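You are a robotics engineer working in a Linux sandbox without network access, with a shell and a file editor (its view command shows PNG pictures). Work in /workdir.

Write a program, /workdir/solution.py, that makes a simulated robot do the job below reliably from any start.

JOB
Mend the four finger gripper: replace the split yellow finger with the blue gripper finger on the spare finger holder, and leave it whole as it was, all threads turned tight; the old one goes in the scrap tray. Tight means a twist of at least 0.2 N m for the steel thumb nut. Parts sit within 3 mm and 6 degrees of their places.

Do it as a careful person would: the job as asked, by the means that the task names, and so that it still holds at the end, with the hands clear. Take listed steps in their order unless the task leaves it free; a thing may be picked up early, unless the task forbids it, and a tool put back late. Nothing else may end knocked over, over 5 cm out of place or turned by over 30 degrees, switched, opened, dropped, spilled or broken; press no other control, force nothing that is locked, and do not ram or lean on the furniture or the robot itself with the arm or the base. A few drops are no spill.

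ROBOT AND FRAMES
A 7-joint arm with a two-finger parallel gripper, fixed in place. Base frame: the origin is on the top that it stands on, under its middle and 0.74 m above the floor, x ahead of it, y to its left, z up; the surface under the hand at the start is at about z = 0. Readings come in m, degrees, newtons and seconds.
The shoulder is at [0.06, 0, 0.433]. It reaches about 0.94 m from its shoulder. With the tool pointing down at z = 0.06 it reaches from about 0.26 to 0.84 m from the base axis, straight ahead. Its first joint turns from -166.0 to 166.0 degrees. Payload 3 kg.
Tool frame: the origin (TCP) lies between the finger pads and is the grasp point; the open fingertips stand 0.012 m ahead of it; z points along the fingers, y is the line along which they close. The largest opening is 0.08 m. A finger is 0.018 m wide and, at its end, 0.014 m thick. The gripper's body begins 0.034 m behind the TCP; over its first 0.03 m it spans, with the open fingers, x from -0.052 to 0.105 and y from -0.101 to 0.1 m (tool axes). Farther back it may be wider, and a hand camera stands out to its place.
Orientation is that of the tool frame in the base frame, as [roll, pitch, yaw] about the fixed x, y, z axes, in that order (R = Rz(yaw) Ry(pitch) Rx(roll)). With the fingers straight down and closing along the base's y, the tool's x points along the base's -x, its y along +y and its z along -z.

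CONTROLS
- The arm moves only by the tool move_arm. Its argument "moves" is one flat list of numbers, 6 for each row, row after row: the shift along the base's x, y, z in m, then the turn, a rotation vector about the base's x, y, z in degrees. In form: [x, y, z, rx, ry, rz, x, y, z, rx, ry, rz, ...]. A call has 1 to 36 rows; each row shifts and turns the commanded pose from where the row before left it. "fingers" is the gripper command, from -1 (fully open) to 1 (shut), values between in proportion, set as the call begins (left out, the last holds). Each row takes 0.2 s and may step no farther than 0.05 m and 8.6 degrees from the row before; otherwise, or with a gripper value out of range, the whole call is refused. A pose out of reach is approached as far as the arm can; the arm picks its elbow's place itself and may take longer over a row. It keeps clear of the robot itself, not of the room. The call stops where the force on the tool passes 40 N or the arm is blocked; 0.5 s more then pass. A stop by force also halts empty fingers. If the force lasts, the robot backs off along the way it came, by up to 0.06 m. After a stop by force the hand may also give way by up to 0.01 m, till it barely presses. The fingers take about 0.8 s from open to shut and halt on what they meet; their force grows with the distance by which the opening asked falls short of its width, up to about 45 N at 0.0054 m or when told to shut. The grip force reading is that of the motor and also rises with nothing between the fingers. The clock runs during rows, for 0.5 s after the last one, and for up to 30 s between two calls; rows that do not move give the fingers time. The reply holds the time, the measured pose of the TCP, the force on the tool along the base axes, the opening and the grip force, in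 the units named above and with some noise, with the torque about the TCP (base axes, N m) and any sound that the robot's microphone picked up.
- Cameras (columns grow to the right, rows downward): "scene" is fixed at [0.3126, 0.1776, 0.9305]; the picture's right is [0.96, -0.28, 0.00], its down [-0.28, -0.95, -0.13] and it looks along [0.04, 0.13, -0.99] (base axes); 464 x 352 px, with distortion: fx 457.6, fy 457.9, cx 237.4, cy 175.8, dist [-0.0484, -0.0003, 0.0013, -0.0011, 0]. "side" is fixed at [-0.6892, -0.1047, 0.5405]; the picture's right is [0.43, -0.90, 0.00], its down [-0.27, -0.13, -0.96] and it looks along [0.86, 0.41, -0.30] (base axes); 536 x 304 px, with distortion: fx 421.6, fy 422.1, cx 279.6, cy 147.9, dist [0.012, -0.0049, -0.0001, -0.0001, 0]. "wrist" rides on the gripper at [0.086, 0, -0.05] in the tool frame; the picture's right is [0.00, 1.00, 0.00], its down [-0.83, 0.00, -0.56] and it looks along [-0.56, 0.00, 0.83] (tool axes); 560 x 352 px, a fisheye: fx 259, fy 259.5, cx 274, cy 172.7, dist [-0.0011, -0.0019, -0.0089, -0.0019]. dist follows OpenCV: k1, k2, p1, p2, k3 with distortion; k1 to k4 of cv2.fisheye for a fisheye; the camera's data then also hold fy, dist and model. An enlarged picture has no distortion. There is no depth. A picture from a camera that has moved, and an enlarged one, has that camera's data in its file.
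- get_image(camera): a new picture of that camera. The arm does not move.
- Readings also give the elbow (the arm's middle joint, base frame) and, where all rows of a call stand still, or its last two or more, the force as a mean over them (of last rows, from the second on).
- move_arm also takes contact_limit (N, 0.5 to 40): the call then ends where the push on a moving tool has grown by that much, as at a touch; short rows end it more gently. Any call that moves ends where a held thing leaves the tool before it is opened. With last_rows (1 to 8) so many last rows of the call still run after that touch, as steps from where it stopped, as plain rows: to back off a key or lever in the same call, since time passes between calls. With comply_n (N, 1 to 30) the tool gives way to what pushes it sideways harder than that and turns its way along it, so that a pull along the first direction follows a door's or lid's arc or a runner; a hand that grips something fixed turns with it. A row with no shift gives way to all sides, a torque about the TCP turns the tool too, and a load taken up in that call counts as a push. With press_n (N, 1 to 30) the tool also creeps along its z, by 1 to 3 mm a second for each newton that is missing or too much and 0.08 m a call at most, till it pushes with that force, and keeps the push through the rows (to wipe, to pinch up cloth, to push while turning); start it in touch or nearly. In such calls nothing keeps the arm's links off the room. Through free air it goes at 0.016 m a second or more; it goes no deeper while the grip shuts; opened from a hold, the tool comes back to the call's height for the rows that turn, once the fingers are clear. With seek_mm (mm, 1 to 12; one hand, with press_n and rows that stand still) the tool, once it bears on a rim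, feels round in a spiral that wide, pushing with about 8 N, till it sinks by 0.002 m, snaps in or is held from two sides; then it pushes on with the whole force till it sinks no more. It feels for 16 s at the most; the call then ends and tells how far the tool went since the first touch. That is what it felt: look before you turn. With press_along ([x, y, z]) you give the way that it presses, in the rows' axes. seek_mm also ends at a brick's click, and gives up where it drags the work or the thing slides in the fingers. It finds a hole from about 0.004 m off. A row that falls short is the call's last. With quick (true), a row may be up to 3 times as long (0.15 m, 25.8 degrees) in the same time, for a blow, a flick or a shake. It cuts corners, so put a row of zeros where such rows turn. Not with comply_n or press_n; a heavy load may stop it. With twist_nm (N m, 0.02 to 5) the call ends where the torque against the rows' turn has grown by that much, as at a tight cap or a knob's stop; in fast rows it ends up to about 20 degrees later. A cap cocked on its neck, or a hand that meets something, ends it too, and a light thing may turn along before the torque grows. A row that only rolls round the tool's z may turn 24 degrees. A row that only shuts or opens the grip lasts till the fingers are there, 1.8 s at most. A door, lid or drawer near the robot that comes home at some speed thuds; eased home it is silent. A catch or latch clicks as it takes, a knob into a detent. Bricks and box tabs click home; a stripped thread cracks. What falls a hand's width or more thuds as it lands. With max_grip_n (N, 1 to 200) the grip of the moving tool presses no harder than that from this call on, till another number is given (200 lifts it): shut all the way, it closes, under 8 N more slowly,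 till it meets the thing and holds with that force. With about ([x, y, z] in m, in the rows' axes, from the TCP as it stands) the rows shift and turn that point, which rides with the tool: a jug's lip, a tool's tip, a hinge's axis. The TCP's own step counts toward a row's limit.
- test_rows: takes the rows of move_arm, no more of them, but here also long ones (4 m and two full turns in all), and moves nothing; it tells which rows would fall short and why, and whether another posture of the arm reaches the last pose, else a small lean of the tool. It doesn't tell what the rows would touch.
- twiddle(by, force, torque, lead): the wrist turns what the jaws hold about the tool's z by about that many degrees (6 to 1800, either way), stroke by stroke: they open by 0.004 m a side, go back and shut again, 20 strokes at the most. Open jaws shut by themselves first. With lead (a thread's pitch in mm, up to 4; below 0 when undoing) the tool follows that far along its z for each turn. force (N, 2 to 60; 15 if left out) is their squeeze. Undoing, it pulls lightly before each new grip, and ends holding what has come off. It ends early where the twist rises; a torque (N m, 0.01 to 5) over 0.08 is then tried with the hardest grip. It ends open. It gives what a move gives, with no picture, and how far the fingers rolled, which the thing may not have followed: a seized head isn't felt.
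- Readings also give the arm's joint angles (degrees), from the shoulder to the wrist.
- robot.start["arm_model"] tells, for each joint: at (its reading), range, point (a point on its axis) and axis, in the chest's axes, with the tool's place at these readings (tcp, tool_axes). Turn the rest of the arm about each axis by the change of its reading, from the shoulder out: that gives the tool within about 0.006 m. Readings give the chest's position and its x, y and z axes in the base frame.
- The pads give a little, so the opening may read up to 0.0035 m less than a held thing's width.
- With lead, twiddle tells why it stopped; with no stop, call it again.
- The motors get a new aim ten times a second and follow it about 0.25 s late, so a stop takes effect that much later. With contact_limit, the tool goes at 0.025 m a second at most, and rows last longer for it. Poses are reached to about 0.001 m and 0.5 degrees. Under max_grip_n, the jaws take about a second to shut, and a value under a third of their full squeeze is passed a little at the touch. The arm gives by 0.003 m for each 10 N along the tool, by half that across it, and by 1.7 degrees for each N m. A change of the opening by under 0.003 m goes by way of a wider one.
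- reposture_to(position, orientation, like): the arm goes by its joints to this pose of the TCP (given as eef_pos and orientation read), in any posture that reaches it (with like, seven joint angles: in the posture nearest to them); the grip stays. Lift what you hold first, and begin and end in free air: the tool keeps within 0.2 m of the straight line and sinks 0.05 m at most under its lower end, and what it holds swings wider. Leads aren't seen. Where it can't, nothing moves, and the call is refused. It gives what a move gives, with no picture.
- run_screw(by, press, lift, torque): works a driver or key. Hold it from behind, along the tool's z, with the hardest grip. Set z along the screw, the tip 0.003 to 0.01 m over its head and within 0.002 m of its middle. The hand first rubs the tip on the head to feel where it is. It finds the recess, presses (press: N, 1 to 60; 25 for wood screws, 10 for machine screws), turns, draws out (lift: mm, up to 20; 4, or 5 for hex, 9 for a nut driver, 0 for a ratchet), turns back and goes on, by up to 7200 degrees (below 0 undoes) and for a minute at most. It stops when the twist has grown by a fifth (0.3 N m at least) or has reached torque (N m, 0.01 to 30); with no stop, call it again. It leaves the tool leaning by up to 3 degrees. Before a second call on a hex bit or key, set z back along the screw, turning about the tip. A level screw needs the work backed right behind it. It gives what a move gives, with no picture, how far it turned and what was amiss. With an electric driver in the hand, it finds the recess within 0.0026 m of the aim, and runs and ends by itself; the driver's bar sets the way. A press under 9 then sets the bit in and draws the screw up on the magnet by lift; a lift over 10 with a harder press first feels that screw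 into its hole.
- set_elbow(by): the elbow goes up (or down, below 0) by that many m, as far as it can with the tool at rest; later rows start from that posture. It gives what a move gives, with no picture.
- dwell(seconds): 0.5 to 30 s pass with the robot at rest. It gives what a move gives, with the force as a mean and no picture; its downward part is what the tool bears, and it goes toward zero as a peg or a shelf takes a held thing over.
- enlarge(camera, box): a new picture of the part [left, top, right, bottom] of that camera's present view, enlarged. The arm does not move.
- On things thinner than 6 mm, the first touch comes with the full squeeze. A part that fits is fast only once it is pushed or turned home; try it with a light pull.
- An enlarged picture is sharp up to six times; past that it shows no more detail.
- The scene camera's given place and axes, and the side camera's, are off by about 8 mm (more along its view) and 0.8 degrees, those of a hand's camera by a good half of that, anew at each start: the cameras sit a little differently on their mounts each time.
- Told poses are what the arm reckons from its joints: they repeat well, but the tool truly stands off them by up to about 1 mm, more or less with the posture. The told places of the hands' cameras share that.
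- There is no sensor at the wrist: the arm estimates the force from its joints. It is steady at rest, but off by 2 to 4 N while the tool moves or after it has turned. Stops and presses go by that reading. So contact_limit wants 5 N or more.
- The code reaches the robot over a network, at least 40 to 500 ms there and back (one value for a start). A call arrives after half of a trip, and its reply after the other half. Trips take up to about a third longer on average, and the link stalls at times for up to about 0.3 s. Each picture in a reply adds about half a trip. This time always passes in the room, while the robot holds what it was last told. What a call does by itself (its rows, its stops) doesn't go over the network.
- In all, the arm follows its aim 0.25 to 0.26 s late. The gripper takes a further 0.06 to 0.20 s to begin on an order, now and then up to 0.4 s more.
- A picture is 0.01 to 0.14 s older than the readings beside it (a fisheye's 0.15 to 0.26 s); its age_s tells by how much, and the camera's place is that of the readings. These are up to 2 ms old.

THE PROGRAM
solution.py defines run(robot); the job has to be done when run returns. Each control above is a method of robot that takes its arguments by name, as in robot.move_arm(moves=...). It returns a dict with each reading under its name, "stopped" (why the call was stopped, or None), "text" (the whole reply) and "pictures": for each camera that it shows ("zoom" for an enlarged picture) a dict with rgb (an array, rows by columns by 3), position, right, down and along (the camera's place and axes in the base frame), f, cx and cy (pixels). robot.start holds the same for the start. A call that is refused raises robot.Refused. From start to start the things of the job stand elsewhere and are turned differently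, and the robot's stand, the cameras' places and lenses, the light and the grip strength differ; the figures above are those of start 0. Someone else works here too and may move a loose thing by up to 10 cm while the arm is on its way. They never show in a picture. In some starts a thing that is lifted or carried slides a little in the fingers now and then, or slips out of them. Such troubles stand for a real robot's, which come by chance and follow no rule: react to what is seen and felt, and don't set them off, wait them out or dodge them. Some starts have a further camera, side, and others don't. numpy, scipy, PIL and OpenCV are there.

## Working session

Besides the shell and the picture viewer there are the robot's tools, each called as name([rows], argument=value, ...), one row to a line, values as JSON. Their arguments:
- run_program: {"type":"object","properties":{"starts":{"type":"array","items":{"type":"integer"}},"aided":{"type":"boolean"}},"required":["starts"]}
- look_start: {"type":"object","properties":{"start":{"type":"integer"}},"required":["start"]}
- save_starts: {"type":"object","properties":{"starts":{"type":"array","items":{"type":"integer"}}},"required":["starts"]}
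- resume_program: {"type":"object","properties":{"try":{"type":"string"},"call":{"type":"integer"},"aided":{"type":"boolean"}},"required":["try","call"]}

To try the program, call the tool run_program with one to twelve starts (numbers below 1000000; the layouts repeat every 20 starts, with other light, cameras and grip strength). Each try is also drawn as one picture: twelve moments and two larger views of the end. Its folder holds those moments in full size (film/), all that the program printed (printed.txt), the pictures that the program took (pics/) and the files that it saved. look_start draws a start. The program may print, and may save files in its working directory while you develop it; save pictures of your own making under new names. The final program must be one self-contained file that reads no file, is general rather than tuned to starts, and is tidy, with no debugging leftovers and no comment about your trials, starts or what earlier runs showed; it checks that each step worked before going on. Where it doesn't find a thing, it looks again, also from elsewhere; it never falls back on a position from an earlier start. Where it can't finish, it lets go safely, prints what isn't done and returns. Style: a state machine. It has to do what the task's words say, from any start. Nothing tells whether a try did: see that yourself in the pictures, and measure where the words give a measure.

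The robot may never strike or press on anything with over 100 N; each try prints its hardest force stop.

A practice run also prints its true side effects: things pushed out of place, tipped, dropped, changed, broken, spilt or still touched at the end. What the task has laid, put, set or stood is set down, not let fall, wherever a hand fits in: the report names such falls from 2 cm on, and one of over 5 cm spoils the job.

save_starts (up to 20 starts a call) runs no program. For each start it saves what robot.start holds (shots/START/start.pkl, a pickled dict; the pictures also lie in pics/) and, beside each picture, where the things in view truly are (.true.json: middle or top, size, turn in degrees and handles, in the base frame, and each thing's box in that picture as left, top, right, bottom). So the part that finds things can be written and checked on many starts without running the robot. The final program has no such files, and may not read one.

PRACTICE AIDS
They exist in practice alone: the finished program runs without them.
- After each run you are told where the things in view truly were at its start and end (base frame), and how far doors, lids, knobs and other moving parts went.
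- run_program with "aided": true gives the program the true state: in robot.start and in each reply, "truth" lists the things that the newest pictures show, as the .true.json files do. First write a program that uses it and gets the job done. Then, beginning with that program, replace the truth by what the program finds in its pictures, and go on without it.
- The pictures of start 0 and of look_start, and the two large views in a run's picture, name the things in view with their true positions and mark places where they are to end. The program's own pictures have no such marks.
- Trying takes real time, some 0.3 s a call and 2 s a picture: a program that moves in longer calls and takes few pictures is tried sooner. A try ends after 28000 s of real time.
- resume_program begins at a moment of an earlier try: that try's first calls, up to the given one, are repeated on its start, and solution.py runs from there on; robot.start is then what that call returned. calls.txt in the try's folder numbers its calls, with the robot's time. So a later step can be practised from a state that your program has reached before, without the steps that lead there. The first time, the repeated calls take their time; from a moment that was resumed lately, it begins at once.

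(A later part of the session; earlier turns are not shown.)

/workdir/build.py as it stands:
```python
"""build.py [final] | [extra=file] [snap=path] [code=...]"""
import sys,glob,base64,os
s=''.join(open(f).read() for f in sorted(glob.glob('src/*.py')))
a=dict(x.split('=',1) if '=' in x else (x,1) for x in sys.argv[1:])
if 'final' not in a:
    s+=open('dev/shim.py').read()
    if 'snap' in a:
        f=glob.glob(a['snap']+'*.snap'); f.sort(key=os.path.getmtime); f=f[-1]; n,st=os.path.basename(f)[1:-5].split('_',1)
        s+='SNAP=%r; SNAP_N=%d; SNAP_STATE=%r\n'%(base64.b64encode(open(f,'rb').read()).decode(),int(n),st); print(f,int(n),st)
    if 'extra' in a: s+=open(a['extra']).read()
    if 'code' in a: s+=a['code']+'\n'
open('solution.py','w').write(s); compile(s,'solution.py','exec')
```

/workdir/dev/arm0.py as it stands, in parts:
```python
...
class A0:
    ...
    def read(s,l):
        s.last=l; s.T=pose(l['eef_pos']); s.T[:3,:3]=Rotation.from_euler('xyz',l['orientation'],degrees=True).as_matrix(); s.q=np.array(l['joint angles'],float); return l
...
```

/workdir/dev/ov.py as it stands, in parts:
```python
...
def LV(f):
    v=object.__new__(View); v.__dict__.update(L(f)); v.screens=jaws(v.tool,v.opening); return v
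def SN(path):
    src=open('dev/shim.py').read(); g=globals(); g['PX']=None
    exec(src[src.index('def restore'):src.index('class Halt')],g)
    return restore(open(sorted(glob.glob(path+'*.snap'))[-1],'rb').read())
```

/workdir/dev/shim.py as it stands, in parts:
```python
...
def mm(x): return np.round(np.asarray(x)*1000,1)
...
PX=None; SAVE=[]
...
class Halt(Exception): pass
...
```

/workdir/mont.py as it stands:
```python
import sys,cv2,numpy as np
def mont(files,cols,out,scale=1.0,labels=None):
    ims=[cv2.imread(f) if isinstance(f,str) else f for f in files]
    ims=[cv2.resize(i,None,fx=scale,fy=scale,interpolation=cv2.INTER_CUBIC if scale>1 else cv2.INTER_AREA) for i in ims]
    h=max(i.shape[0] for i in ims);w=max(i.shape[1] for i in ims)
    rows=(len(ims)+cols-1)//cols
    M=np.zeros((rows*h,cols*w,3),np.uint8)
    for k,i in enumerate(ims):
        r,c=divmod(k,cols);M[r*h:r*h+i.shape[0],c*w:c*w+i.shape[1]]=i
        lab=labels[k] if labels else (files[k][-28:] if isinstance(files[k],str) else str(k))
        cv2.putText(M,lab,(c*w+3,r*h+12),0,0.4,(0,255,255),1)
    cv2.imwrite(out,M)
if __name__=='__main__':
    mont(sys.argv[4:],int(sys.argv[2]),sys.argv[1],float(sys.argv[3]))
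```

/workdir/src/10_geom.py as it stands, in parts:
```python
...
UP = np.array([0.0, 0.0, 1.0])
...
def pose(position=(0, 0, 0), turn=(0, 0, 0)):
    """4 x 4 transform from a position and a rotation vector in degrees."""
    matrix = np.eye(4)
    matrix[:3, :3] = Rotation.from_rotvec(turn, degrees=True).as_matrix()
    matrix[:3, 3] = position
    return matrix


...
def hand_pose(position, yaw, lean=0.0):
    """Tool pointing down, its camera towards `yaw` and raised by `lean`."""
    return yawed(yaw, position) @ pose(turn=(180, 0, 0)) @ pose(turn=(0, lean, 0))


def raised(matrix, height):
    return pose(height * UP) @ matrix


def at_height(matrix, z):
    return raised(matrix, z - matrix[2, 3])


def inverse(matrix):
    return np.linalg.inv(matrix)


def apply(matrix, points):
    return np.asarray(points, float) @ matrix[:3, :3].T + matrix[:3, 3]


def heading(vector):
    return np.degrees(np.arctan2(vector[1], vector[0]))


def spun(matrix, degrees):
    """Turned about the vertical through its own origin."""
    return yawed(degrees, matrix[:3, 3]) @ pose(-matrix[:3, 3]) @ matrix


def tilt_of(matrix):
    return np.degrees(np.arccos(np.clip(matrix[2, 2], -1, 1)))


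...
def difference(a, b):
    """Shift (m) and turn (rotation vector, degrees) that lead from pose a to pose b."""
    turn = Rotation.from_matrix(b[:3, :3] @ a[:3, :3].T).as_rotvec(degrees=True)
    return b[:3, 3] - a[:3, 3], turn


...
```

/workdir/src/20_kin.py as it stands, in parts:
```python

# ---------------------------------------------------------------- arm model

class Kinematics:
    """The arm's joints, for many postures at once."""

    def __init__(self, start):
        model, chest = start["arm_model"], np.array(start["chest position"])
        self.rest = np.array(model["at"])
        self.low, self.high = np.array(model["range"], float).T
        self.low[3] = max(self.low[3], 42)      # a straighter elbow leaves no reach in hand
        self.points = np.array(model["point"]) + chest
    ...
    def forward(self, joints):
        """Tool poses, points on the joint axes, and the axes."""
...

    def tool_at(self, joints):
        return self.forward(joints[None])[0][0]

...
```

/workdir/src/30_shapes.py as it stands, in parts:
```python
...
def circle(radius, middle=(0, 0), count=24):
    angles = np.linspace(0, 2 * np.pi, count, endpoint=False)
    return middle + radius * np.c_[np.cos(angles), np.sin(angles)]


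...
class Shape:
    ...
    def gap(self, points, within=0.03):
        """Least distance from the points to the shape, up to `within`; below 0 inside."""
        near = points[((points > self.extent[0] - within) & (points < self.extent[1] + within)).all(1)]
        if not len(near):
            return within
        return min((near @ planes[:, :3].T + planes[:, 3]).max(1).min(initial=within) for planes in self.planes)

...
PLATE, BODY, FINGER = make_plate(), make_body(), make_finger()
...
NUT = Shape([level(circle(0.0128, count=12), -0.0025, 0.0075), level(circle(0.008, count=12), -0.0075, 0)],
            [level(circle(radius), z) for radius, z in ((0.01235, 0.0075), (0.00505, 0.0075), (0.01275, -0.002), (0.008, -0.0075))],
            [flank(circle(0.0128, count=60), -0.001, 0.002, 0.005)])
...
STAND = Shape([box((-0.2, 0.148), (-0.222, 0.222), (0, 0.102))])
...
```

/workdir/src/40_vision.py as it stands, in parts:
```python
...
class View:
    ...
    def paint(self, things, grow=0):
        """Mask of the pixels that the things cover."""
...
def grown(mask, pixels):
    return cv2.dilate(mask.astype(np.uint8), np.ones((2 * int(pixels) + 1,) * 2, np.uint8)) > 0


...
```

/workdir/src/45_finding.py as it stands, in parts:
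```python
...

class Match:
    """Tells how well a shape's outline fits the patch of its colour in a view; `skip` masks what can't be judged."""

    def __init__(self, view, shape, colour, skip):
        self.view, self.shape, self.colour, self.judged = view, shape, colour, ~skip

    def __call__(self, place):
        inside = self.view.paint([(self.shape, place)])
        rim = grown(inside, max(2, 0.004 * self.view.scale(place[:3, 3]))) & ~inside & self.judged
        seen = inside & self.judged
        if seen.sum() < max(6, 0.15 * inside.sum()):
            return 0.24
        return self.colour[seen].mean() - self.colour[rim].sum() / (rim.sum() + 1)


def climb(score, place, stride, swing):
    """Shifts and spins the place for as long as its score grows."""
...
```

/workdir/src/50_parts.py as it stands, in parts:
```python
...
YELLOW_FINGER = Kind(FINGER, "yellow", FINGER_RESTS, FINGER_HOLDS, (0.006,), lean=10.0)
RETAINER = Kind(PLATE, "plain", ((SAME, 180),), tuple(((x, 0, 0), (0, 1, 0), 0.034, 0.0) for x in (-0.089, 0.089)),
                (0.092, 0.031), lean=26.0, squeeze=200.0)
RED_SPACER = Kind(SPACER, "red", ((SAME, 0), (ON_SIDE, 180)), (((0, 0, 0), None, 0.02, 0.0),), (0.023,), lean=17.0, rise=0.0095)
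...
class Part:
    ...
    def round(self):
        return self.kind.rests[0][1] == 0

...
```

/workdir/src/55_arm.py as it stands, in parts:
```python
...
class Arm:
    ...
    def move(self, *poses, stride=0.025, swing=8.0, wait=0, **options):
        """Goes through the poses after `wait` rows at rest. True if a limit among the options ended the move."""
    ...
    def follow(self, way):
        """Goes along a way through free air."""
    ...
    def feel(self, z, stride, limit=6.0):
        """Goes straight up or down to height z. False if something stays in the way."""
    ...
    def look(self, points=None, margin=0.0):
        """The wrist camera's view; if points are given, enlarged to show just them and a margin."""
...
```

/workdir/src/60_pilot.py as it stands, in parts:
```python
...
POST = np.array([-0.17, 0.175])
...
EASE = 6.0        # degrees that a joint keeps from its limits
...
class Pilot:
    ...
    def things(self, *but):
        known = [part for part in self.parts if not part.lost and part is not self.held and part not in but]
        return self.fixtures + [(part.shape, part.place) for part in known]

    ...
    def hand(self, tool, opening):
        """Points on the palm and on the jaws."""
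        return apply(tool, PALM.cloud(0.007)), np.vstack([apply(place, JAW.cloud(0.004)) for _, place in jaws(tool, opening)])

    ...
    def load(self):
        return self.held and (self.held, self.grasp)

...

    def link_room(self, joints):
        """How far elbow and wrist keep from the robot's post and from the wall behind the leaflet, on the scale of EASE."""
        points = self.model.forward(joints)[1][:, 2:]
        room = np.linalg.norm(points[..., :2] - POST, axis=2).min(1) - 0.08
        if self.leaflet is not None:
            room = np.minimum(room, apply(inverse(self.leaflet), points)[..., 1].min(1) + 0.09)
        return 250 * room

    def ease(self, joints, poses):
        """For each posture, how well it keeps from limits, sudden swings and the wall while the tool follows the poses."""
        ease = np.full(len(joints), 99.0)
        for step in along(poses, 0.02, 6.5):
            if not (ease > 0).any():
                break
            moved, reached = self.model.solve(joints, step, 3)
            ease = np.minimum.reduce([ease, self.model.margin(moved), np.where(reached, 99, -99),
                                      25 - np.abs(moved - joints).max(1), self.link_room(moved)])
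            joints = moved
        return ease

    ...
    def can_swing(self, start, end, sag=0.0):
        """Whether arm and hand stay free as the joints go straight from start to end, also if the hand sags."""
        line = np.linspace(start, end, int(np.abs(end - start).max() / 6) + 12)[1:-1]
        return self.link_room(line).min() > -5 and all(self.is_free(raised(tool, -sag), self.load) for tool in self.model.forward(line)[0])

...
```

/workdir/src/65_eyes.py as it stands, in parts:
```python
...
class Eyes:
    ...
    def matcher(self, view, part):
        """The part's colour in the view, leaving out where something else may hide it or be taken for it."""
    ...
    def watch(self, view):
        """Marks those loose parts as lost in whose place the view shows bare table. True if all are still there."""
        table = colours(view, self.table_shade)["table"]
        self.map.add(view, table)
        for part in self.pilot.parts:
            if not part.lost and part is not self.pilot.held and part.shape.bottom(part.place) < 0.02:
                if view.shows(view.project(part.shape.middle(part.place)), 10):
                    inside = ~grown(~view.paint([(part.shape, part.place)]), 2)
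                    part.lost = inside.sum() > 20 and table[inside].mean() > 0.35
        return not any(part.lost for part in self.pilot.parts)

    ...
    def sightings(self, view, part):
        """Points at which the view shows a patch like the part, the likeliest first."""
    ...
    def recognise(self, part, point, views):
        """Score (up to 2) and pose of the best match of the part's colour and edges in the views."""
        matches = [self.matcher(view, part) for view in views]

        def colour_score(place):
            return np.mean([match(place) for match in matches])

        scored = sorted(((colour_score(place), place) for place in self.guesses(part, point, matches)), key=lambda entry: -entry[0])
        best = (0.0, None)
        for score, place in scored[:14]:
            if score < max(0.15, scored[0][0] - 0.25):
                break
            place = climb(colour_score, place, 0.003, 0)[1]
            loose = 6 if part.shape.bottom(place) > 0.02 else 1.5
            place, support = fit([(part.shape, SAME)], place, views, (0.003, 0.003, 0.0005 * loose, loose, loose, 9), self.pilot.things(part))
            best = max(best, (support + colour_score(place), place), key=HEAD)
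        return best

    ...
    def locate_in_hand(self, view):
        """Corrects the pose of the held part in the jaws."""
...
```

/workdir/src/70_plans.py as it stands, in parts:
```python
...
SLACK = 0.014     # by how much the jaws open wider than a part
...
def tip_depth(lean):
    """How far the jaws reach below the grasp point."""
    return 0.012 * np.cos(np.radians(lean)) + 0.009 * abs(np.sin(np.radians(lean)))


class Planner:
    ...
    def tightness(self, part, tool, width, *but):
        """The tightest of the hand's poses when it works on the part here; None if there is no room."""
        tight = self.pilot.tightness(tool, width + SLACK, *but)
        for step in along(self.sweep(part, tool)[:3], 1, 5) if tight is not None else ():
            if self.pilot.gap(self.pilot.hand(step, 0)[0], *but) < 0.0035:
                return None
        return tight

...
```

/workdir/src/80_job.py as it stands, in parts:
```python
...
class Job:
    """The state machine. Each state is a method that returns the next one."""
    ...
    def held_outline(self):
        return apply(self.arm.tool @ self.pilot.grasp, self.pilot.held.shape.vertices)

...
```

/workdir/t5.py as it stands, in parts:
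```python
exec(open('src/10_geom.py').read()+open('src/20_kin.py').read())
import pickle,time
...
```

```bash
cd /workdir && cat dry.py dryall.sh dev/ov.py t25.py dev/x2.py dev/x3.py; ls; ls runs
```

```text
exec(open('dev/ov.py').read())
import traceback
class Fake:
    class Refused(Exception): pass
    def __init__(s,st):
        s.start=st; s.k=Kinematics(st); s.q=np.array(st['joint angles'],float)[None]; s.T=s.k.forward(s.q)[0][0]; s.op=0.08; s.n=0; s.job=None; s.worst=99; s.reps=0; s.mingap=9
    def reply(s,stop=None):
        T=s.k.forward(s.q)[0][0]; s.n+=1
        return dict(eef_pos=T[:3,3],orientation=Rotation.from_matrix(T[:3,:3]).as_euler('xyz',degrees=True),opening=s.op,wrist_force=[0,0,0],ft_torque=[0,0,0],stopped=stop,**{'joint angles':s.q[0]})
    def move_arm(s,moves,fingers=None,contact_limit=None,twist_nm=None,**kw):
        if fingers is not None: s.op=s.job.width if fingers==1 else 0.04*(1-fingers)
        for r in np.reshape(moves,(-1,6)):
            assert np.linalg.norm(r[:3])<=0.05 and np.linalg.norm(r[3:])<=8.6,r
            N=pose(s.T[:3,3]+r[:3],r[3:])@pose(-s.T[:3,3])@s.T; p=s.job.pilot.held
            if p and contact_limit and r[2]<0:
                P=N@s.job.pilot.grasp
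                floor=(p.seat[2,3]+THREAD*(p.kind is THUMB_NUT)) if apart(P,p.seat)<0.01 else P[2,3]-p.shape.bottom(P)+TRAY_FLOOR*(p is s.job.scrap)
                if P[2,3]<floor-0.0005: return s.reply('as was asked')
            s.T=N
            if np.abs(r).max()>0:
                q,_=s.k.solve(s.q,s.T,3); s.q=np.clip(q,s.k.low-[0,0,0,14,0,0,0],s.k.high); s.worst=min(s.worst,s.k.margin(s.q)[0])
        return s.reply()
    def dwell(s,seconds): return s.reply()
    def reposture_to(s,position,orientation,like):
        s.q=np.array(like)[None]; s.T=s.k.forward(s.q)[0][0]; s.reps+=1
        if V: print('   reposture',np.round(like))
        return s.reply()
def world(s):
    st=L(f'shots/{s}/start.pkl'); th=truth(s); B=true_base(s); R=Fake(st); job=Job(R); R.job=job; e=job.eyes; job.arm.note(R.reply()); job.arm.aim=job.arm.tool
    sp=[(k[1],t['yaw']) for k,t in th.items() if k[0]=='blue gripper finger' and k[1][2]<0.06][0]; tr=[(k[1],t['yaw']) for k,t in th.items() if k[0]=='mend scrap'][0]
    lf=[(k[1],t['yaw']) for k,t in th.items() if k[0]=='gripper leaflet']
    LF=yawed(lf[0][1]+180,(*lf[0][0][:2],0))@pose((0,0.0965,0)) if lf else B@pose((0,-0.13,0))
    SP=yawed(sp[1],(*sp[0][:2],0)); TR=yawed(tr[1],(*tr[0][:2],0))
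    def map_bench(base,view):
        e.map=TableMap(B); P=e.map.points; Q=apply(inverse(B),P); ok=(Q[...,1]<0.225)&(apply(inverse(LF),P)[...,1]>0)&~((P[...,0]<0.165)&(np.abs(P[...,1])<0.24))
        for T,x,y in((B,.1,.03),(B,.06,.06),(SP,.02,.02),(TR,.08,.06),(B@pose((-.24,.1,0)),.035,.035)): ok&=~(np.abs(apply(inverse(T),P)[...,:2])<(x,y)).all(-1)
        e.map.votes=ok*2.; job.pilot.leaflet=LF; return []
    def cal(base,g): e.base=B
    e.find_base=lambda:(e.overview(B[:3,3]) or B,SLOTS[1],None); e.map_bench=map_bench; e.calibrate=cal; job.arm.look=lambda *a:None
    e.watch=lambda v:True; e.confirm=lambda p:True; e.locate_in_hand=lambda v:None; e.locate_seat=lambda v:job.pilot.held.seat
    job.survey(); job.tray.place,job.tray.lost=TR,False; job.parts[1].place,job.parts[1].lost=SP,False
    def search():
        p=next(p for p in job.parts if p.lost); t=tilt_of(p.place); p.lost=False
        if t<30: P=levelled(p.place)
        else: P=pose(turn=unit(np.cross(p.place[:3,2],UP))*(t-90))@p.place; P[:3,3]=p.place[:3,3]
        p.place=raised(P,-p.shape.bottom(P)); return job.choose
    job.search=search
    def loosen():
        m=job.arm.aim; [job.stroke(m,1) for _ in range(3)]; job.arm.move(raised(m,THREAD)); job.part.threaded=False; job.part.place=raised(job.part.place,THREAD); return job.lift
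    def tighten():
        m=job.arm.aim; [job.stroke(m,-1) for _ in range(3)]; job.part.tight=True; job.part.place=job.part.seat; return job.release
    job.loosen,job.tighten,job.inspect=loosen,tighten,lambda:job.finish
    return job,R,B
def drive(job,R,B):
    state=job.choose; picks=0; bad=[]
    while state:
        name=state.__name__; t=time.time()
        try: state=state()
        except Trouble as tr:
            bad.append((name,job.part.name,str(tr))); state=job.recover if len(bad)<3 else None
        picks+=name=='lift'
        if V and name in('reach','carry'):
            T=inverse(B)@job.arm.tool; print('%-6s %-20s uv %s yaw %4.0f lean %3.0f  j %s %.1fs'%(name,job.part.name,np.round(T[:3,3],3),heading(T[:3,0]),np.degrees(np.arcsin(T[2,0])),job.arm.joints.round(),time.time()-t))
    return picks,bad
if __name__=='__main__':
    S=[int(a) for a in sys.argv[1:]] or range(20); V=len(S)==1
    for s in S:
        t=time.time(); job,R,B=world(s); picks,bad=drive(job,R,B); print(s,'picks',picks,'reps',R.reps,'margin %.0f'%R.worst,'cpu %.0f'%(time.time()-t),bad,flush=True)
export OMP_NUM_THREADS=1 OPENBLAS_NUM_THREADS=1; timeout 560 python3 dry.py 1 2 3 4 5 6 7 8 9 10 > d1.txt 2>&1 & timeout 560 python3 dry.py 11 12 13 14 15 16 17 18 19 0 > d2.txt 2>&1; wait; cat d1.txt d2.txt | grep -v Done | sed 's/the arm has no way to get there/noway/g'
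import pickle,glob,sys,time,json
from mont import mont
for f in sorted(glob.glob('src/*.py')): exec(open(f).read())
np.set_printoptions(precision=4,suppress=True,linewidth=200)
L=lambda f:pickle.load(open(f,'rb'))
def truth(s):
    th={}
    for f in sorted(glob.glob(f'shots/{s%20}/pics/*.true.json')):
        for t in json.load(open(f))['things']:
            th[(t['name'],tuple(t.get('centre',t.get('top'))))]=t
    return th
def true_base(s): return yawed(45,[np.array(k[1]) for k in truth(s) if k[0]=='retainer plate'][0]*[1,1,0])
def draw(v,things,screens=(),k=2,wire=(),crop=None):
    im=cv2.resize(np.ascontiguousarray(v.rgb[...,::-1]),None,fx=k,fy=k,interpolation=cv2.INTER_CUBIC)
    if things:
        P,T=visible_edges(v,things,screens)
        for p in v.project(P): cv2.circle(im,tuple(int(x) for x in np.round(((p+0.5)*k-0.5)*8)),8,(255,0,255),-1,cv2.LINE_AA,3)
    for sh,pl in wire:
        for c in sh.corners:
            h=cv2.convexHull(np.round((v.project(apply(pl,c))+0.5)*k).astype(np.int32)); cv2.polylines(im,[h],True,(0,255,255),1,cv2.LINE_AA)
    if crop:
        c=((v.project(P).min(0)+v.project(P).max(0))/2*k).astype(int); x,y=np.clip(c-crop//2,0,np.maximum(np.array(im.shape[1::-1])-crop,0)); im=im[y:y+crop,x:x+crop]
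    return im
def classes(m):
    im=np.zeros(m['table'].shape+(3,),np.uint8)
    for n,c in dict(table=(60,140,60),blue=(255,100,0),red=(0,0,255),yellow=(0,220,255),plain=(140,140,140)).items(): im[m[n]]=c
    return im
def LV(f):
    v=object.__new__(View); v.__dict__.update(L(f)); v.screens=jaws(v.tool,v.opening); return v
def SN(path):
    src=open('dev/shim.py').read(); g=globals(); g['PX']=None
    exec(src[src.index('def restore'):src.index('class Halt')],g)
    return restore(open(sorted(glob.glob(path+'*.snap'))[-1],'rb').read())
exec(open('dev/ov.py').read())
d=sys.argv[1]; ims=[cv2.resize(LV(f'{d}/v{int(n):04d}.pkl').rgb[...,::-1].copy(),None,fx=1,fy=1) for n in sys.argv[2:]]
H=max(i.shape[0] for i in ims); ims=[cv2.copyMakeBorder(i,0,H-i.shape[0],0,560-i.shape[1],0) for i in ims]
while len(ims)%3: ims.append(ims[0]*0)
cv2.imwrite('v/a.png',np.vstack([np.hstack(ims[i:i+3]) for i in range(0,len(ims),3)]))

def tru(name,cam='wrist'):
    r=PX.get_image(camera=cam); return [(t['centre'][2],t['tilt']) for t in r.get('truth',[]) if name in t['name']]
def PATCH(job):
    a=job.arm; plate=[p for p in job.parts if p.kind is RETAINER][0]; B=plate.seat
    sgn=1 if apply(B,(1,0,0))[0]>B[0,3] else -1; U=sgn*B[:3,0]
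    first=True
    for u0,lean,up in ((0.089,0,0.0012),(0.066,3,0.0012),(0.066,12,0.0012),(0.089,26,-0.007)):
        c=apply(B,(sgn*u0,0,0)); T=hand_pose((*c[:2],0.072+up+tip_depth(lean)),heading(B[:3,3]-c),lean)
        if first: job.pilot.go([(0,raised(T,0.09),[T])]); first=False
        else: a.feel(T[2,3]+0.09,0.004)
        a.spread(0.046); a.follow([raised(T,0.09)]); a.settle(raised(T,0.085))
        if not a.feel(T[2,3]+0.004,0.004): print('blocked',mm(a.tool[2,3]-T[2,3])); continue
        for du,dy in ((0.0013,0),(-0.0013,0),(0,1.0)):
            for dither in (0,0.0008):
                try:
                    a.aim=a.tool; a.move(raised(T,0.003),raised(T,0.003),T,T); a.shut(200); T0=a.aim; T1=spun(pose(du*U)@T0,dy)
                    steps=[pose(U*dither*np.cos(i*np.pi/2)+0.001*i*UP)@T1 for i in range(1,23)] if dither else [raised(T1,0.002),raised(T1,0.022)]
                    stop=a.move(*steps,stride=0.004,contact_limit=25)
                    print(u0,lean,du,dy,dither,'stop',stop,mm(a.tool[2,3]-T[2,3]),a.opening,a.force,tru('retainer'))
                    a.aim=a.tool; a.move(raised(T0,0.001),stride=0.004,contact_limit=15)
                except Trouble as e: print(u0,lean,du,dy,dither,e)
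                a.spread(0.046)
    print(tru('retainer')); raise Halt()

def PATCH(job):
    a=job.arm
    def loosen():
        mid=a.aim; nut=job.part
        def tru():
            r=PX.get_image(camera='wrist'); return [(t['centre'][2],t['yaw']) for t in r['truth'] if 'nut' in t['name'] and np.linalg.norm(np.array(t['centre'])-mid[:3,3])<0.03]
        def rd(tag,t=True):
            T=[PX.dwell(seconds=0.5)['ft_torque'][2] for _ in range(2)]; print(tag,'yaw %.1f'%wrap(heading(a.tool[:3,0])-heading(mid[:3,0])),'aim %.1f'%wrap(heading(a.aim[:3,0])-heading(mid[:3,0])),'Tz',a.torque[2],T,'op',a.opening,'Fz',a.force[2],tru() if t else '')
        for i in range(5):
            a.move(spun(mid,30),wait=1,fingers=0.135); rd('open'); a.shut(30); rd('shut')
            s=a.move(spun(mid,-30),swing=4,twist_nm=0.4); rd('stroke %s'%s)
            if s: print(PX.last['text'][-400:])
            if s and i: break
        for k in range(4): a.move(spun(a.aim,-2)); rd('more')
        a.spread(0.0346); rd('open')
        raise Halt()
    Job.loosen=lambda self: loosen()
build.py
d1.txt
d2.txt
dev
dry.py
dryall.sh
mont.py
pics
runs
shots
solution.py
src
start0
t1.py
t10.py
t11.py
t12.py
t13.py
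t14.py
t15.py
t16.py
t17.py
t18.py
t19.py
t2.py
t20.py
t21.py
t22.py
t23.py
t24.py
t25.py
t26.py
t27.py
t28.py
t29.py
t3.py
t30.py
t31.py
t4.py
t5.py
t6.py
t7.py
t8.py
t9.py
tr.py
v
002_start8
003_start8
004_start18
005_start18
006_start18
007_start18
008_start0
009_start0
010_start18
011_start18
012_start18
013_start18
014_start18
015_start18
016_start18
017_start18
018_start1
019_start1
019_start3
020_start1
021_start1
022_start0
023_start2
024_start2
025_start2
026_start2
027_start2
028_start2
029_start2
030_start2
031_start2
```

View /workdir/start0/pics/000_wrist.png

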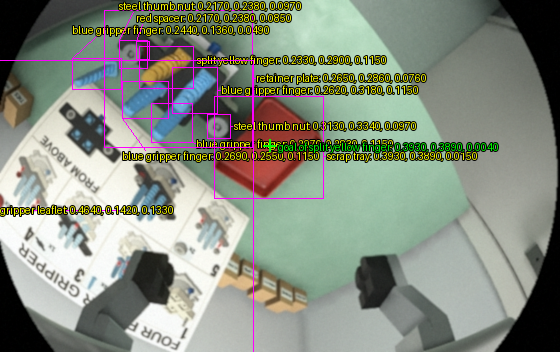

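View /workdir/start0/pics/000_scene.png

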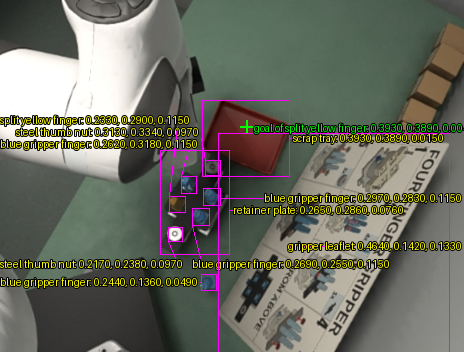

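```bash
cd /workdir && ls runs/026_start2 | grep -v '^v' | head -60; cat runs/026_start2/printed.txt | head -120; python3 -c "
import json,glob
for f in sorted(glob.glob('shots/2/pics/*scene*.true.json')):
    for t in json.load(open(f))['things']: print(t)
"
```

```text
calls.txt
film
film.png
moves.txt
pics
printed.txt
s0159_choose.snap
s0159_reach.snap
s0169_loosen.snap
s0262_lift.snap
s0265_carry.snap
s0268_set_down.snap
s0271_recover.snap
s0272_recover.snap
s0274_choose.snap
s0274_search.snap
s0307_choose.snap
s0307_reach.snap
s0317_lift.snap
s0320_carry.snap
s0323_set_down.snap
s0328_release.snap
s0333_choose.snap
s0333_reach.snap
s0340_lift.snap
s0343_carry.snap
s0346_set_down.snap
s0351_release.snap
s0356_choose.snap
s0356_reach.snap
s0363_lift.snap
s0368_recover.snap
solution.py
[159 t0 cpu1] reach near thumb nut 
   reposture [ 48.  26.  -7.  98. -11.  70. -27.] True
   reposture [  16.  -13.   14.  155. -104.   -4. -101.] True
   reposture [   5.   18.   17.  150. -104.   -0. -101.] True
   fit confirm [167] q 0.91 [-0.1  0.4  1.6] [-0.  0. -0.]
[169 t437 cpu3] loosen near thumb nut 
[262 t701 cpu4] lift near thumb nut 
[265 t705 cpu4] carry near thumb nut 
[268 t713 cpu4] set_down near thumb nut -> [434.6 456.    7.4] yaw 45.2 tilt 0.0
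   fit locate_in_hand [269] q 0.78 [ 0.2  0.4 -0.6] [-0.3 -0.2 -0.2]
set_down: stopped in row 8: the arm was blocked (forearm on something outside); the commanded pose is now the measured one
[271 t720 cpu4] recover near thumb nut 
recover: the part slipped out of the jaws
[272 t723 cpu4] recover near thumb nut 
[274 t733 cpu4] search  
   recognise near thumb nut [281, 284] [437.7 462.7   7.5] 0.95 [437.9 463.6  12.3] yaw -89.9 tilt 89.6
   recognise near thumb nut [287, 290] [471.1 317.   12.8] 0.00 False
   recognise near thumb nut [293, 296] [351.4 197.9  12.8] 0.00 False
   reposture [-16. -22.  29. 168. -65. -11. -10.] True
   reposture [ 56.  19.  -1. 103. -21.  74. -47.] True
   recognise near thumb nut [304, 307] [437.1 463.2   7.5] 1.06 [435.5 463.   11.5] yaw -31.9 tilt 89.9
[307 t816 cpu11] reach near spacer 
   reposture [  25.   25.   22.  107.  -23.   36. -113.] True
   reposture [   8.   -2.   22.  140. -134.  -21.  -77.] True
   reposture [  -1.   22.   24.  145. -127.    3.  -77.] True
   fit confirm [315] q 0.98 [-0.3  0.6  1.5] [-0. -0.  0.]
[317 t841 cpu14] lift near spacer 
[320 t848 cpu14] carry near spacer 
[323 t856 cpu15] set_down near spacer -> [392.1 498.3   4.9] yaw 45.1 tilt 0.0
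   fit locate_in_hand [324] q 0.88 [-0.2  0.6  0.6] [-0.1 -2.4 -0.1]
[328 t868 cpu15] release near spacer 
   fit confirm [333] q 0.95 [-0.1 -0.3  0. ] [-0. -0.  0.]
[333 t876 cpu15] reach far spacer 
   fit confirm [338] q 0.95 [-0.3  0.1  1.9] [-0.  0. -0.]
[340 t896 cpu16] lift far spacer 
[343 t902 cpu16] carry far spacer 
[346 t907 cpu17] set_down far spacer -> [463.  427.8   4.9] yaw 45.2 tilt 0.0
   fit locate_in_hand [347] q 0.90 [-0.9 -0.4  1. ] [ 0.1 -2.1  0.1]
[351 t918 cpu17] release far spacer 
   fit confirm [356] q 0.96 [1.3 1.  0. ] [-0. -0.  0.]
[356 t926 cpu17] reach retainer plate 
   fit confirm [361] q 0.93 [0.  0.5 0. ] [ 0.1 -0.  -0.1]
[363 t941 cpu18] lift retainer plate 
lift: the retainer plate does not come free
[368 t952 cpu18] recover retainer plate 
halted
{'name': 'blue gripper finger', 'centre': [0.403, 0.318, 0.115], 'size': [0.026, 0.026, 0.098], 'yaw': 135.0, 'tilt': 0, 'foot_top_z': [0.066, 0.164], 'box': [223, 219, 234, 231]}
{'name': 'blue gripper finger', 'centre': [0.193, 0.271, 0.049], 'size': [0.026, 0.026, 0.098], 'yaw': -39.0, 'tilt': 0, 'foot_top_z': [0.0, 0.098], 'box': [136, 242, 155, 256]}
{'name': 'blue gripper finger', 'centre': [0.438, 0.283, 0.115], 'size': [0.026, 0.026, 0.098], 'yaw': -45.0, 'tilt': 0, 'foot_top_z': [0.066, 0.164], 'box': [238, 232, 250, 244]}
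{'name': 'blue gripper finger', 'centre': [0.41, 0.255, 0.115], 'size': [0.026, 0.026, 0.098], 'yaw': -45.0, 'tilt': 0, 'foot_top_z': [0.066, 0.164], 'box': [227, 245, 239, 257]}
{'name': 'retainer plate', 'centre': [0.407, 0.286, 0.076], 'size': [0.204, 0.09, 0.008], 'yaw': -135.0, 'tilt': 0, 'foot_top_z': [0.072, 0.08], 'box': [198, 202, 263, 274]}
{'name': 'red spacer', 'centre': [0.455, 0.334, 0.085], 'size': [0.02, 0.02, 0.01], 'yaw': -135.0, 'tilt': 0, 'foot_top_z': [0.08, 0.09]}
{'name': 'red spacer', 'centre': [0.359, 0.238, 0.085], 'size': [0.02, 0.02, 0.01], 'yaw': -135.0, 'tilt': 0, 'foot_top_z': [0.08, 0.09]}
{'name': 'steel thumb nut', 'centre': [0.455, 0.334, 0.097], 'size': [0.026, 0.026, 0.015], 'yaw': -135.0, 'tilt': 0, 'foot_top_z': [0.09, 0.105], 'box': [244, 210, 255, 221]}
{'name': 'steel thumb nut', 'centre': [0.359, 0.238, 0.097], 'size': [0.026, 0.026, 0.015], 'yaw': -135.0, 'tilt': 0, 'foot_top_z': [0.09, 0.105], 'box': [206, 255, 217, 266]}
{'name': 'split yellow finger', 'centre': [0.375, 0.29, 0.115], 'size': [0.026, 0.026, 0.098], 'yaw': 135.0, 'tilt': 0, 'foot_top_z': [0.066, 0.164], 'box': [212, 231, 224, 243]}
{'name': 'mend scrap', 'top': [0.626, 0.477, 0.004], 'size': [0.144, 0.104], 'yaw': -135.0}
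{'name': 'spare finger holder', 'centre': [0.166, 0.187, 0.007], 'size': [0.06, 0.06, 0.014], 'yaw': -135.0, 'tilt': 0, 'foot_top_z': [0.0, 0.014], 'box': [125, 266, 156, 301]}
```

```bash
cd /workdir && cp -r src src_0440 && python3 - <<'E'
import re
def sub(f,a,b,n=1):
    s=open(f).read(); assert s.count(a)>=1,(f,a); open(f,'w').write(s.replace(a,b) if n==0 else s.replace(a,b,n))
# links
sub('src/20_kin.py','''    def tool_at(self, joints):''','''    def links(self, joints):
        """Middles of balls, LINK in radius, that cover elbow, forearm and wrist."""
        _, points, axes = self.forward(joints)
        elbow, wrist, flange = points[:, 3], points[:, 4], points[:, 6]
        bulge = wrist + 0.075 * axes[:, 5]
        return np.stack([points[:, 2], elbow + 0.06 * axes[:, 3], elbow - 0.06 * axes[:, 3], wrist, bulge, bulge - 0.1 * axes[:, 4],
                         wrist - 0.2 * axes[:, 4] + 0.03 * axes[:, 5], flange - 0.11 * axes[:, 6]], 1)

    def tool_at(self, joints):''')
sub('src/20_kin.py','''class Kinematics:''','''LINK = 0.06


class Kinematics:''')
sub('src/20_kin.py','''arm model

''','''arm model

''')
s=open('src/60_pilot.py').read()
a=s.index('    def link_room'); b=s.index('    def ease(')
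s=s[:a]+'''    def link_room(self, joints):
        """The room that elbow, forearm and wrist have, on the scale of EASE."""
        balls = self.model.links(joints)
        gaps = [balls[..., 2] - 0.03, np.linalg.norm(balls[..., :2] - POST, axis=2) - 0.025]
        if self.leaflet is not None:
            _, y, z = np.moveaxis(apply(inverse(self.leaflet), balls), -1, 0)
            gaps += [y + 0.19, 0.84 * y + 0.54 * z]
        for shape, place in self.things():
            if shape in (FINGER, STAND):
                local = apply(inverse(place), balls)
                gaps.append(np.linalg.norm(local - np.clip(local, *shape.extent), axis=2))
        return 400 * (np.min(gaps, (0, 2)) - LINK)

'''+s[b:]
s=s.replace("self.link_room(line).min() > -5","self.link_room(line).min() > 0")
s=s.replace("sudden swings and the wall while","sudden swings and things while")
s=s.replace("if not part.lost and part is not self.held and part not in but]","if (part.mounted or not part.lost) and part is not self.held and part not in but]")
open('src/60_pilot.py','w').write(s)
# nut colour
sub('src/45_finding.py','''class Match:''','''def coloured(shape, place):
    """What shows the thing's own colour. Of a steel nut that is only the top: its flanks mirror the table."""
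    if shape is NUT:
        place = raised(np.diag([1, 1, 0, 1]) @ place, apply(place, shape.vertices)[:, 2].max() - 0.001)
    return [(shape, place)]


class Match:''')
sub('src/45_finding.py','''        seen = inside & self.judged
''','''        if self.shape is NUT:
            inside = self.view.paint(coloured(self.shape, place))
        seen = inside & self.judged
''')
sub('src/65_eyes.py','''~grown(~view.paint([(part.shape, part.place)]), 2)''','''~grown(~view.paint(coloured(part.shape, part.place)), 2)''')
sub('src/50_parts.py','''for x in (-0.089, 0.089)),
                (0.092, 0.031), lean=26.0''','''for x in (-0.064, 0.064)),
                (0.092, 0.031), lean=4.0''')
E
sed -n 1,12p src/20_kin.py; cat t23.py t21.py | head -60; ls runs/026_start2/v0281.pkl runs/023_start2/*.snap runs/025_start2/*.snap
```

```text
# ---------------------------------------------------------------- arm model

LINK = 0.06


class Kinematics:
    """The arm's joints, for many postures at once."""

    def __init__(self, start):
        model, chest = start["arm_model"], np.array(start["chest position"])
exec(open('dry.py').read().split("if __name__")[0]); V=False
ims=[]
for s in map(int,sys.argv[1:]):
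    job,R,B=world(s); p=job.pilot
    state=job.choose; marks=[]
    try:
        while state and not (state.__name__=='reach' and 'yellow' in job.part.name): state=state()
    except Trouble as e: print(s,e)
    k=500; im=np.zeros((300,450,3),np.uint8); px=lambda P:np.rint((apply(inverse(B),P)[...,:2]*(k,-k))+(170,170)).astype(np.int32)
    m=job.eyes.map; q=px(m.points[m.bare()]); q=q[(q>=0).all(1)&(q<(449,299)).all(1)]
    for a in q: cv2.circle(im,tuple(map(int,a)),2,(50,90,50),-1)
    for sh,pl in p.things()+([(p.held.shape,job.arm.tool@p.grasp)] if p.held else []):
        for c in sh.corners: cv2.polylines(im,[cv2.convexHull(px(apply(pl,c)))],True,(255,255,255))
    for r in (0.28,0.5,0.72): cv2.circle(im,tuple(map(int,px(np.r_[SHOULDER,0]))),int(r*k),(0,200,255))
    cv2.putText(im,str(s),(5,20),0,0.7,(0,0,255),2); ims.append(im)
cv2.imwrite('v/a.png',np.vstack([np.hstack(ims[i:i+3]) for i in range(0,len(ims),3)]))
exec(open('dry.py').read().split("if __name__")[0]); V=False
job,R,B=world(int(sys.argv[1])); p=job.pilot
go=Pilot.go
def dbg(self,choices):
    try: return go(self,choices)
    except Trouble:
        print('FAIL',job.part.name,'held',self.held and self.held.name,'at',self.arm.joints.round(),len(choices))
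        for c in choices[:10]:
            T=inverse(B)@c[1]; J=self.model.postures(c[1]); e=self.ease(J,[c[1],c[1],*c[2]]); way=self.route(self.arm.tool,c[1],self.load)
            print('  %.2f'%c[0],T[:3,3].round(3),'yaw %.0f lean %.0f'%(heading(T[:3,0]),np.degrees(np.arcsin(T[2,0]))),len(J),len(J) and (e.max().round(),J[e.argmax()].round()),'direct',self.ease(self.arm.joints[None],[self.arm.tool,*way]).round(),way[0][2,3].round(3),'top',self.lifted(self.arm.joints) is not None)
        raise
Pilot.go=dbg
drive(job,R,B)
runs/023_start2/s0000_survey.snap
runs/023_start2/s0027_choose.snap
runs/023_start2/s0027_search.snap
runs/023_start2/s0033_choose.snap
runs/023_start2/s0033_search.snap
runs/023_start2/s0039_choose.snap
runs/023_start2/s0039_reach.snap
runs/023_start2/s0044_choose.snap
runs/023_start2/s0044_search.snap
runs/023_start2/s0071_choose.snap
runs/023_start2/s0071_reach.snap
runs/023_start2/s0076_choose.snap
runs/023_start2/s0076_search.snap
runs/023_start2/s0111_choose.snap
runs/023_start2/s0111_reach.snap
runs/023_start2/s0116_choose.snap
runs/023_start2/s0116_search.snap
runs/023_start2/s0144_choose.snap
runs/023_start2/s0144_reach.snap
runs/023_start2/s0149_choose.snap
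runs/023_start2/s0149_search.snap
runs/023_start2/s0180_choose.snap
runs/023_start2/s0180_reach.snap
runs/023_start2/s0185_choose.snap
runs/023_start2/s0185_search.snap
runs/023_start2/s0212_choose.snap
runs/023_start2/s0212_reach.snap
runs/023_start2/s0217_choose.snap
runs/023_start2/s0217_search.snap
runs/023_start2/s0267_choose.snap
runs/023_start2/s0267_reach.snap
runs/023_start2/s0272_choose.snap
runs/023_start2/s0272_search.snap
runs/023_start2/s0320_choose.snap
runs/023_start2/s0320_reach.snap
runs/023_start2/s0326_choose.snap
runs/023_start2/s0326_search.snap
runs/023_start2/s0386_choose.snap
runs/023_start2/s0386_reach.snap
runs/023_start2/s0391_choose.snap
runs/023_start2/s0391_search.snap
runs/023_start2/s0419_choose.snap
runs/023_start2/s0419_reach.snap
runs/023_start2/s0424_choose.snap
runs/023_start2/s0424_search.snap
runs/023_start2/s0451_choose.snap
runs/023_start2/s0451_reach.snap
runs/023_start2/s0456_choose.snap
runs/023_start2/s0456_search.snap
runs/023_start2/s0483_choose.snap
runs/023_start2/s0483_reach.snap
runs/023_start2/s0488_choose.snap
runs/023_start2/s0488_search.snap
runs/023_start2/s0518_choose.snap
runs/023_start2/s0518_reach.snap
runs/023_start2/s0523_choose.snap
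runs/023_start2/s0523_search.snap
runs/023_start2/s0556_choose.snap
runs/023_start2/s0556_give_up.snap
runs/025_start2/s0039_choose.snap
runs/025_start2/s0039_reach.snap
runs/025_start2/s0046_loosen.snap
runs/025_start2/s0143_lift.snap
runs/025_start2/s0146_carry.snap
runs/025_start2/s0149_set_down.snap
runs/025_start2/s0154_release.snap
runs/025_start2/s0159_choose.snap
runs/025_start2/s0159_reach.snap
runs/025_start2/s0166_loosen.snap
runs/025_start2/s0170_recover.snap
runs/025_start2/s0172_choose.snap
runs/025_start2/s0172_reach.snap
runs/025_start2/s0179_loosen.snap
runs/025_start2/s0181_recover.snap
runs/025_start2/s0183_choose.snap
runs/025_start2/s0183_reach.snap
runs/025_start2/s0190_loosen.snap
runs/025_start2/s0191_recover.snap
runs/026_start2/v0281.pkl
```

```bash
cd /workdir && python3 - <<'E'
s=open('src/65_eyes.py').read()
a=s.index("        best = (0.0, None)\n        for score, place in scored[:14]"); b=s.index("            place = climb(colour_score")
s=s[:a]+'''        scored = [(score, place) for score, place in scored if score > max(0.15, scored[0][0] - 0.35)]
        stances = [[place for _, place in scored if round(tilt_of(place) / 90) == stance][:7] for stance in range(3)]
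        best = (0.0, None)
        for place in sum(stances, []):
'''+s[b:]
open('src/65_eyes.py','w').write(s)
E
cat > t40.py <<'E'
exec(open('dev/ov.py').read())
job=SN('runs/026_start2/s0274_search'); e=job.eyes
nut=[p for p in job.parts if p.name=='near thumb nut'][0]
_fit=fit
def fit(*a,**k):
    P,q=_fit(*a,**k); print('   ',P[:3,3].round(4),round(tilt_of(P)),round(q,2),round(np.mean([m(P) for m in M]),2)); return P,q
for ns in ((281,284),(304,307)):
    V=[LV(f'runs/026_start2/v{n:04d}.pkl') for n in ns]; M=[e.matcher(v,nut) for v in V]
    t=time.time(); q,P=e.recognise(nut,np.array([.4377,.4627,.0075]),V); print(ns,q,P[:3,3],tilt_of(P),time.time()-t)
for n in (275,276,277,278):
    try: v=LV(f'runs/026_start2/v{n:04d}.pkl')
    except: continue
    print(n,e.sightings(v,nut))
E
python3 t40.py
```

```text
    [0.4371 0.462  0.0084] 1 0.88 0.87
    [0.438  0.4636 0.0124] 90 0.25 0.54
    [0.4377 0.4608 0.0125] 90 0.22 0.54
    [0.4366 0.4613 0.0121] 89 0.26 0.54
    [0.4374 0.4613 0.0122] 90 0.23 0.54
    [0.4368 0.461  0.0126] 90 0.25 0.53
    [0.4385 0.4608 0.0132] 90 0.2 0.55
    [0.4374 0.4601 0.0131] 90 0.21 0.53
    [0.439  0.4647 0.0079] 179 0.36 0.65
(281, 284) 1.7477195121100784 [0.4371 0.462  0.0084] 1.0654239055005097 1.389050006866455
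    [0.4373 0.4615 0.0085] 0 0.94 0.87
    [0.4355 0.4631 0.0116] 90 0.33 0.56
    [0.4386 0.4616 0.0125] 90 0.24 0.54
    [0.4378 0.4603 0.0127] 90 0.25 0.54
    [0.4384 0.4614 0.0123] 88 0.28 0.54
    [0.438  0.4614 0.0126] 90 0.24 0.51
    [0.4381 0.4602 0.0128] 91 0.2 0.52
    [0.4372 0.459  0.0129] 90 0.25 0.55
    [0.4329 0.4613 0.0079] 179 0.32 0.59
(304, 307) 1.8098625229603857 [0.4373 0.4615 0.0085] 0.4146852644541835 1.340327501296997
278 [array([0.4377, 0.4627, 0.0075]), array([0.4711, 0.317 , 0.0128]), array([0.3514, 0.1979, 0.0128]), array([0.5814, 0.5118, 0.0128]), array([0.7156, 0.4799, 0.0128])]
```

```bash
cd /workdir && cat > dev/x4.py <<'E'

def tru(name,cam='wrist'):
    r=PX.get_image(camera=cam); return [(t['centre'][2],t['tilt']) for t in r.get('truth',[]) if name in t['name']]
def PATCH(job):
    a=job.arm
    def carry(self):
        p=self.pilot.held; G0=self.pilot.grasp; T=p.place@inverse(G0); B=p.seat
        def inhand():
            self.eyes.locate_in_hand(a.look(self.held_outline(),0.012)); print('   taught',mm((T@self.pilot.grasp)[:3,3]-B[:3,3]),np.round(difference(B,T@self.pilot.grasp)[1]@B[:3,:3],2),tru('retainer'))
        print('lifted',tru('retainer'),a.opening); inhand()
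        for du,dv,dy in ((0,0,0),(0.0012,0,0),(0,0.0012,0),(0,0,0.5),(-0.0008,-0.0008,0)):
            put=pose(B[:3,:3]@(du,dv,0))@spun(T,dy)
            a.follow([raised(put,0.104)])
            ok=a.feel(T[2,3]+0.035,0.004); ok=ok and a.feel(T[2,3]+0.011,0.002)
            print(du,dv,dy,'ok',ok,'h',mm(a.tool[2,3]-T[2,3]),'off',mm((a.tool[:3,3]-T[:3,3])@B[:3,:3]),np.round(difference(T,a.tool)[1]@B[:3,:3],2),a.force,tru('retainer'))
            z=min(a.tool[2,3]-0.0015,a.aim[2,3])
            for r in (0.0008,0.0014):
                a.move(*[at_height(pose((*xy,0))@put,z) for xy in np.tile(circle(r,count=6),(2,1))],at_height(put,z))
                print('   rub',r,mm(a.tool[2,3]-T[2,3]),a.force,tru('retainer'))
            ok=a.feel(T[2,3]+0.001,0.002); print('   down',ok,mm(a.tool[2,3]-T[2,3]),a.force,tru('retainer'))
            a.move(at_height(T,a.aim[2,3]+0.002)); ok=a.feel(T[2,3]+0.104,0.004,limit=10); print('   up',ok,mm(a.tool[2,3]-T[2,3])); inhand()
            if not ok: break
        raise Halt()
    Job.carry=carry
E
python3 build.py snap=runs/026_start2/s0356_choose extra=dev/x4.py "code=HALT=lambda job,name: job.setbacks>0"
```

```text
runs/026_start2/s0356_choose.snap 356 choose
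```

resume_program(try="026_start2", call=356, aided=true)

```text
start 2: the program ran to its end; ended at 934 s after 0 calls; force stops 0; side effects: none; picture: runs/032_start2/film.png
truly, at the start (base frame, m): blue gripper finger middle [0.403, 0.318, 0.115], turned 135.0 degrees; blue gripper finger middle [0.193, 0.271, 0.049], turned -39.0 degrees; blue gripper finger middle [0.438, 0.283, 0.115], turned -45.0 degrees; blue gripper finger middle [0.41, 0.255, 0.115], turned -45.0 degrees; retainer plate middle [0.407, 0.286, 0.076], turned -135.0 degrees; red spacer middle [0.455, 0.334, 0.085], turned -135.0 degrees; red spacer middle [0.359, 0.238, 0.085], turned -135.0 degrees; steel thumb nut middle [0.455, 0.334, 0.097], turned -135.0 degrees; steel thumb nut middle [0.359, 0.238, 0.097], turned -135.0 degrees; split yellow finger middle [0.375, 0.29, 0.115], turned 135.0 degrees; mend scrap top [0.626, 0.477, 0.004], turned -135.0 degrees; spare finger holder middle [0.166, 0.187, 0.007], turned -135.0 degrees
truly, at the end (base frame, m): blue gripper finger middle [0.403, 0.319, 0.115], turned 135.0 degrees; blue gripper finger middle [0.193, 0.271, 0.049], turned -39.0 degrees; blue gripper finger middle [0.438, 0.283, 0.115], turned -45.0 degrees; blue gripper finger middle [0.41, 0.255, 0.115], turned -45.0 degrees; retainer plate middle [0.407, 0.287, 0.076], turned -135.0 degrees; red spacer middle [0.463, 0.428, 0.005], turned -135.0 degrees; red spacer middle [0.392, 0.498, 0.005], turned -136.0 degrees; steel thumb nut middle [0.534, 0.386, 0.008], turned -74.0 degrees; steel thumb nut middle [0.582, 0.718, 0.008], turned 66.0 degrees; split yellow finger middle [0.375, 0.29, 0.115], turned 135.0 degrees; mend scrap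 top [0.626, 0.477, 0.004], turned -135.0 degrees; scrap tray middle [0.626, 0.477, 0.015], turned -135.0 degrees; gripper leaflet middle [0.566, 0.142, 0.133], turned -143.0 degrees; spare finger holder middle [0.166, 0.187, 0.007], turned -135.0 degrees; stock carton middle [0.831, 0.286, 0.035], turned -138.0 degrees; stock carton middle [0.875, 0.33, 0.025], turned -133.0 degrees
halted
```

```bash
cd /workdir && cat runs/032_start2/printed.txt; cat > t41.py <<'E'
exec(open('dev/ov.py').read())
job=SN('runs/026_start2/s0356_choose'); P=job.planner; pl=job.pilot
plate=[p for p in job.parts if p.kind is RETAINER][0]; B=plate.seat
for u in (0.06,0.064,0.068,0.072,0.076):
  for lean in (0,2,4,6,8,12):
    c=apply(B,(u,0,0)); T=hand_pose((*c[:2],0.072+0.0012+tip_depth(lean)),heading(B[:3,3]-c),lean)
    palm,tips=pl.hand(T,0.034+SLACK)
    print(u,lean,pl.tightness(T,0.034+SLACK,None),[round(1000*pl.gap(palm+r*UP),1) for r in (0,0.015,0.03)],round(1000*pl.gap(tips+0.002*UP),1))
E
python3 t41.py
```

```text
halted
0.06 0 0.8100000000000036 [np.float64(2.0), np.float64(2.0), np.float64(2.0)] 7.0
0.06 2 0.810000000000006 [np.float64(2.0), np.float64(2.0), np.float64(2.0)] 7.0
0.06 4 0.8100000000000048 [np.float64(2.0), np.float64(2.0), np.float64(3.5)] 7.0
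0.06 6 0.8100000000000048 [np.float64(2.0), np.float64(2.0), np.float64(6.3)] 7.0
0.06 8 0.8100000000000048 [np.float64(2.0), np.float64(2.0), np.float64(6.3)] 7.0
0.06 12 0.810000000000001 [np.float64(2.0), np.float64(6.3), np.float64(11.3)] 7.0
0.064 0 0.8100000000000036 [np.float64(2.0), np.float64(2.0), np.float64(2.0)] 7.0
0.064 2 0.8100000000000023 [np.float64(2.0), np.float64(2.0), np.float64(3.2)] 7.0
0.064 4 0.8100000000000023 [np.float64(2.0), np.float64(2.0), np.float64(6.3)] 7.0
0.064 6 0.8100000000000023 [np.float64(2.0), np.float64(2.0), np.float64(6.3)] 7.0
0.064 8 0.8100000000000036 [np.float64(2.0), np.float64(2.0), np.float64(6.3)] 7.0
0.064 12 0.810000000000001 [np.float64(2.0), np.float64(6.2), np.float64(12.2)] 7.0
0.068 0 0.8099999999999998 [np.float64(2.0), np.float64(2.0), np.float64(2.7)] 7.0
0.068 2 0.8100000000000023 [np.float64(2.0), np.float64(2.0), np.float64(5.9)] 7.0
0.068 4 0.8100000000000036 [np.float64(2.0), np.float64(2.0), np.float64(6.3)] 7.0
0.068 6 0.8100000000000023 [np.float64(2.0), np.float64(2.0), np.float64(6.3)] 7.0
0.068 8 0.810000000000001 [np.float64(2.0), np.float64(2.0), np.float64(6.5)] 7.0
0.068 12 0.8100000000000036 [np.float64(2.0), np.float64(3.1), np.float64(13.2)] 7.0
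0.072 0 0.810000000000001 [np.float64(2.0), np.float64(2.0), np.float64(2.7)] 7.0
0.072 2 0.810000000000001 [np.float64(2.0), np.float64(2.0), np.float64(5.6)] 7.0
0.072 4 0.8100000000000023 [np.float64(2.0), np.float64(2.0), np.float64(6.2)] 7.0
0.072 6 0.810000000000001 [np.float64(2.0), np.float64(2.0), np.float64(6.3)] 7.0
0.072 8 0.8099999999999998 [np.float64(2.0), np.float64(2.0), np.float64(6.9)] 7.0
0.072 12 0.8099999999999986 [np.float64(2.0), np.float64(2.0), np.float64(11.9)] 7.0
0.076 0 0.8099999999999966 [np.float64(2.0), np.float64(2.0), np.float64(2.7)] 7.0
0.076 2 0.8099999999999993 [np.float64(2.0), np.float64(2.0), np.float64(2.0)] 7.0
0.076 4 0.8099999999999998 [np.float64(2.0), np.float64(2.0), np.float64(3.1)] 7.0
0.076 6 0.8099999999999998 [np.float64(2.0), np.float64(2.0), np.float64(5.0)] 7.0
0.076 8 0.8099999999999986 [np.float64(2.0), np.float64(2.0), np.float64(7.5)] 7.0
0.076 12 0.8100000000000023 [np.float64(2.0), np.float64(2.0), np.float64(9.4)] 7.0
```

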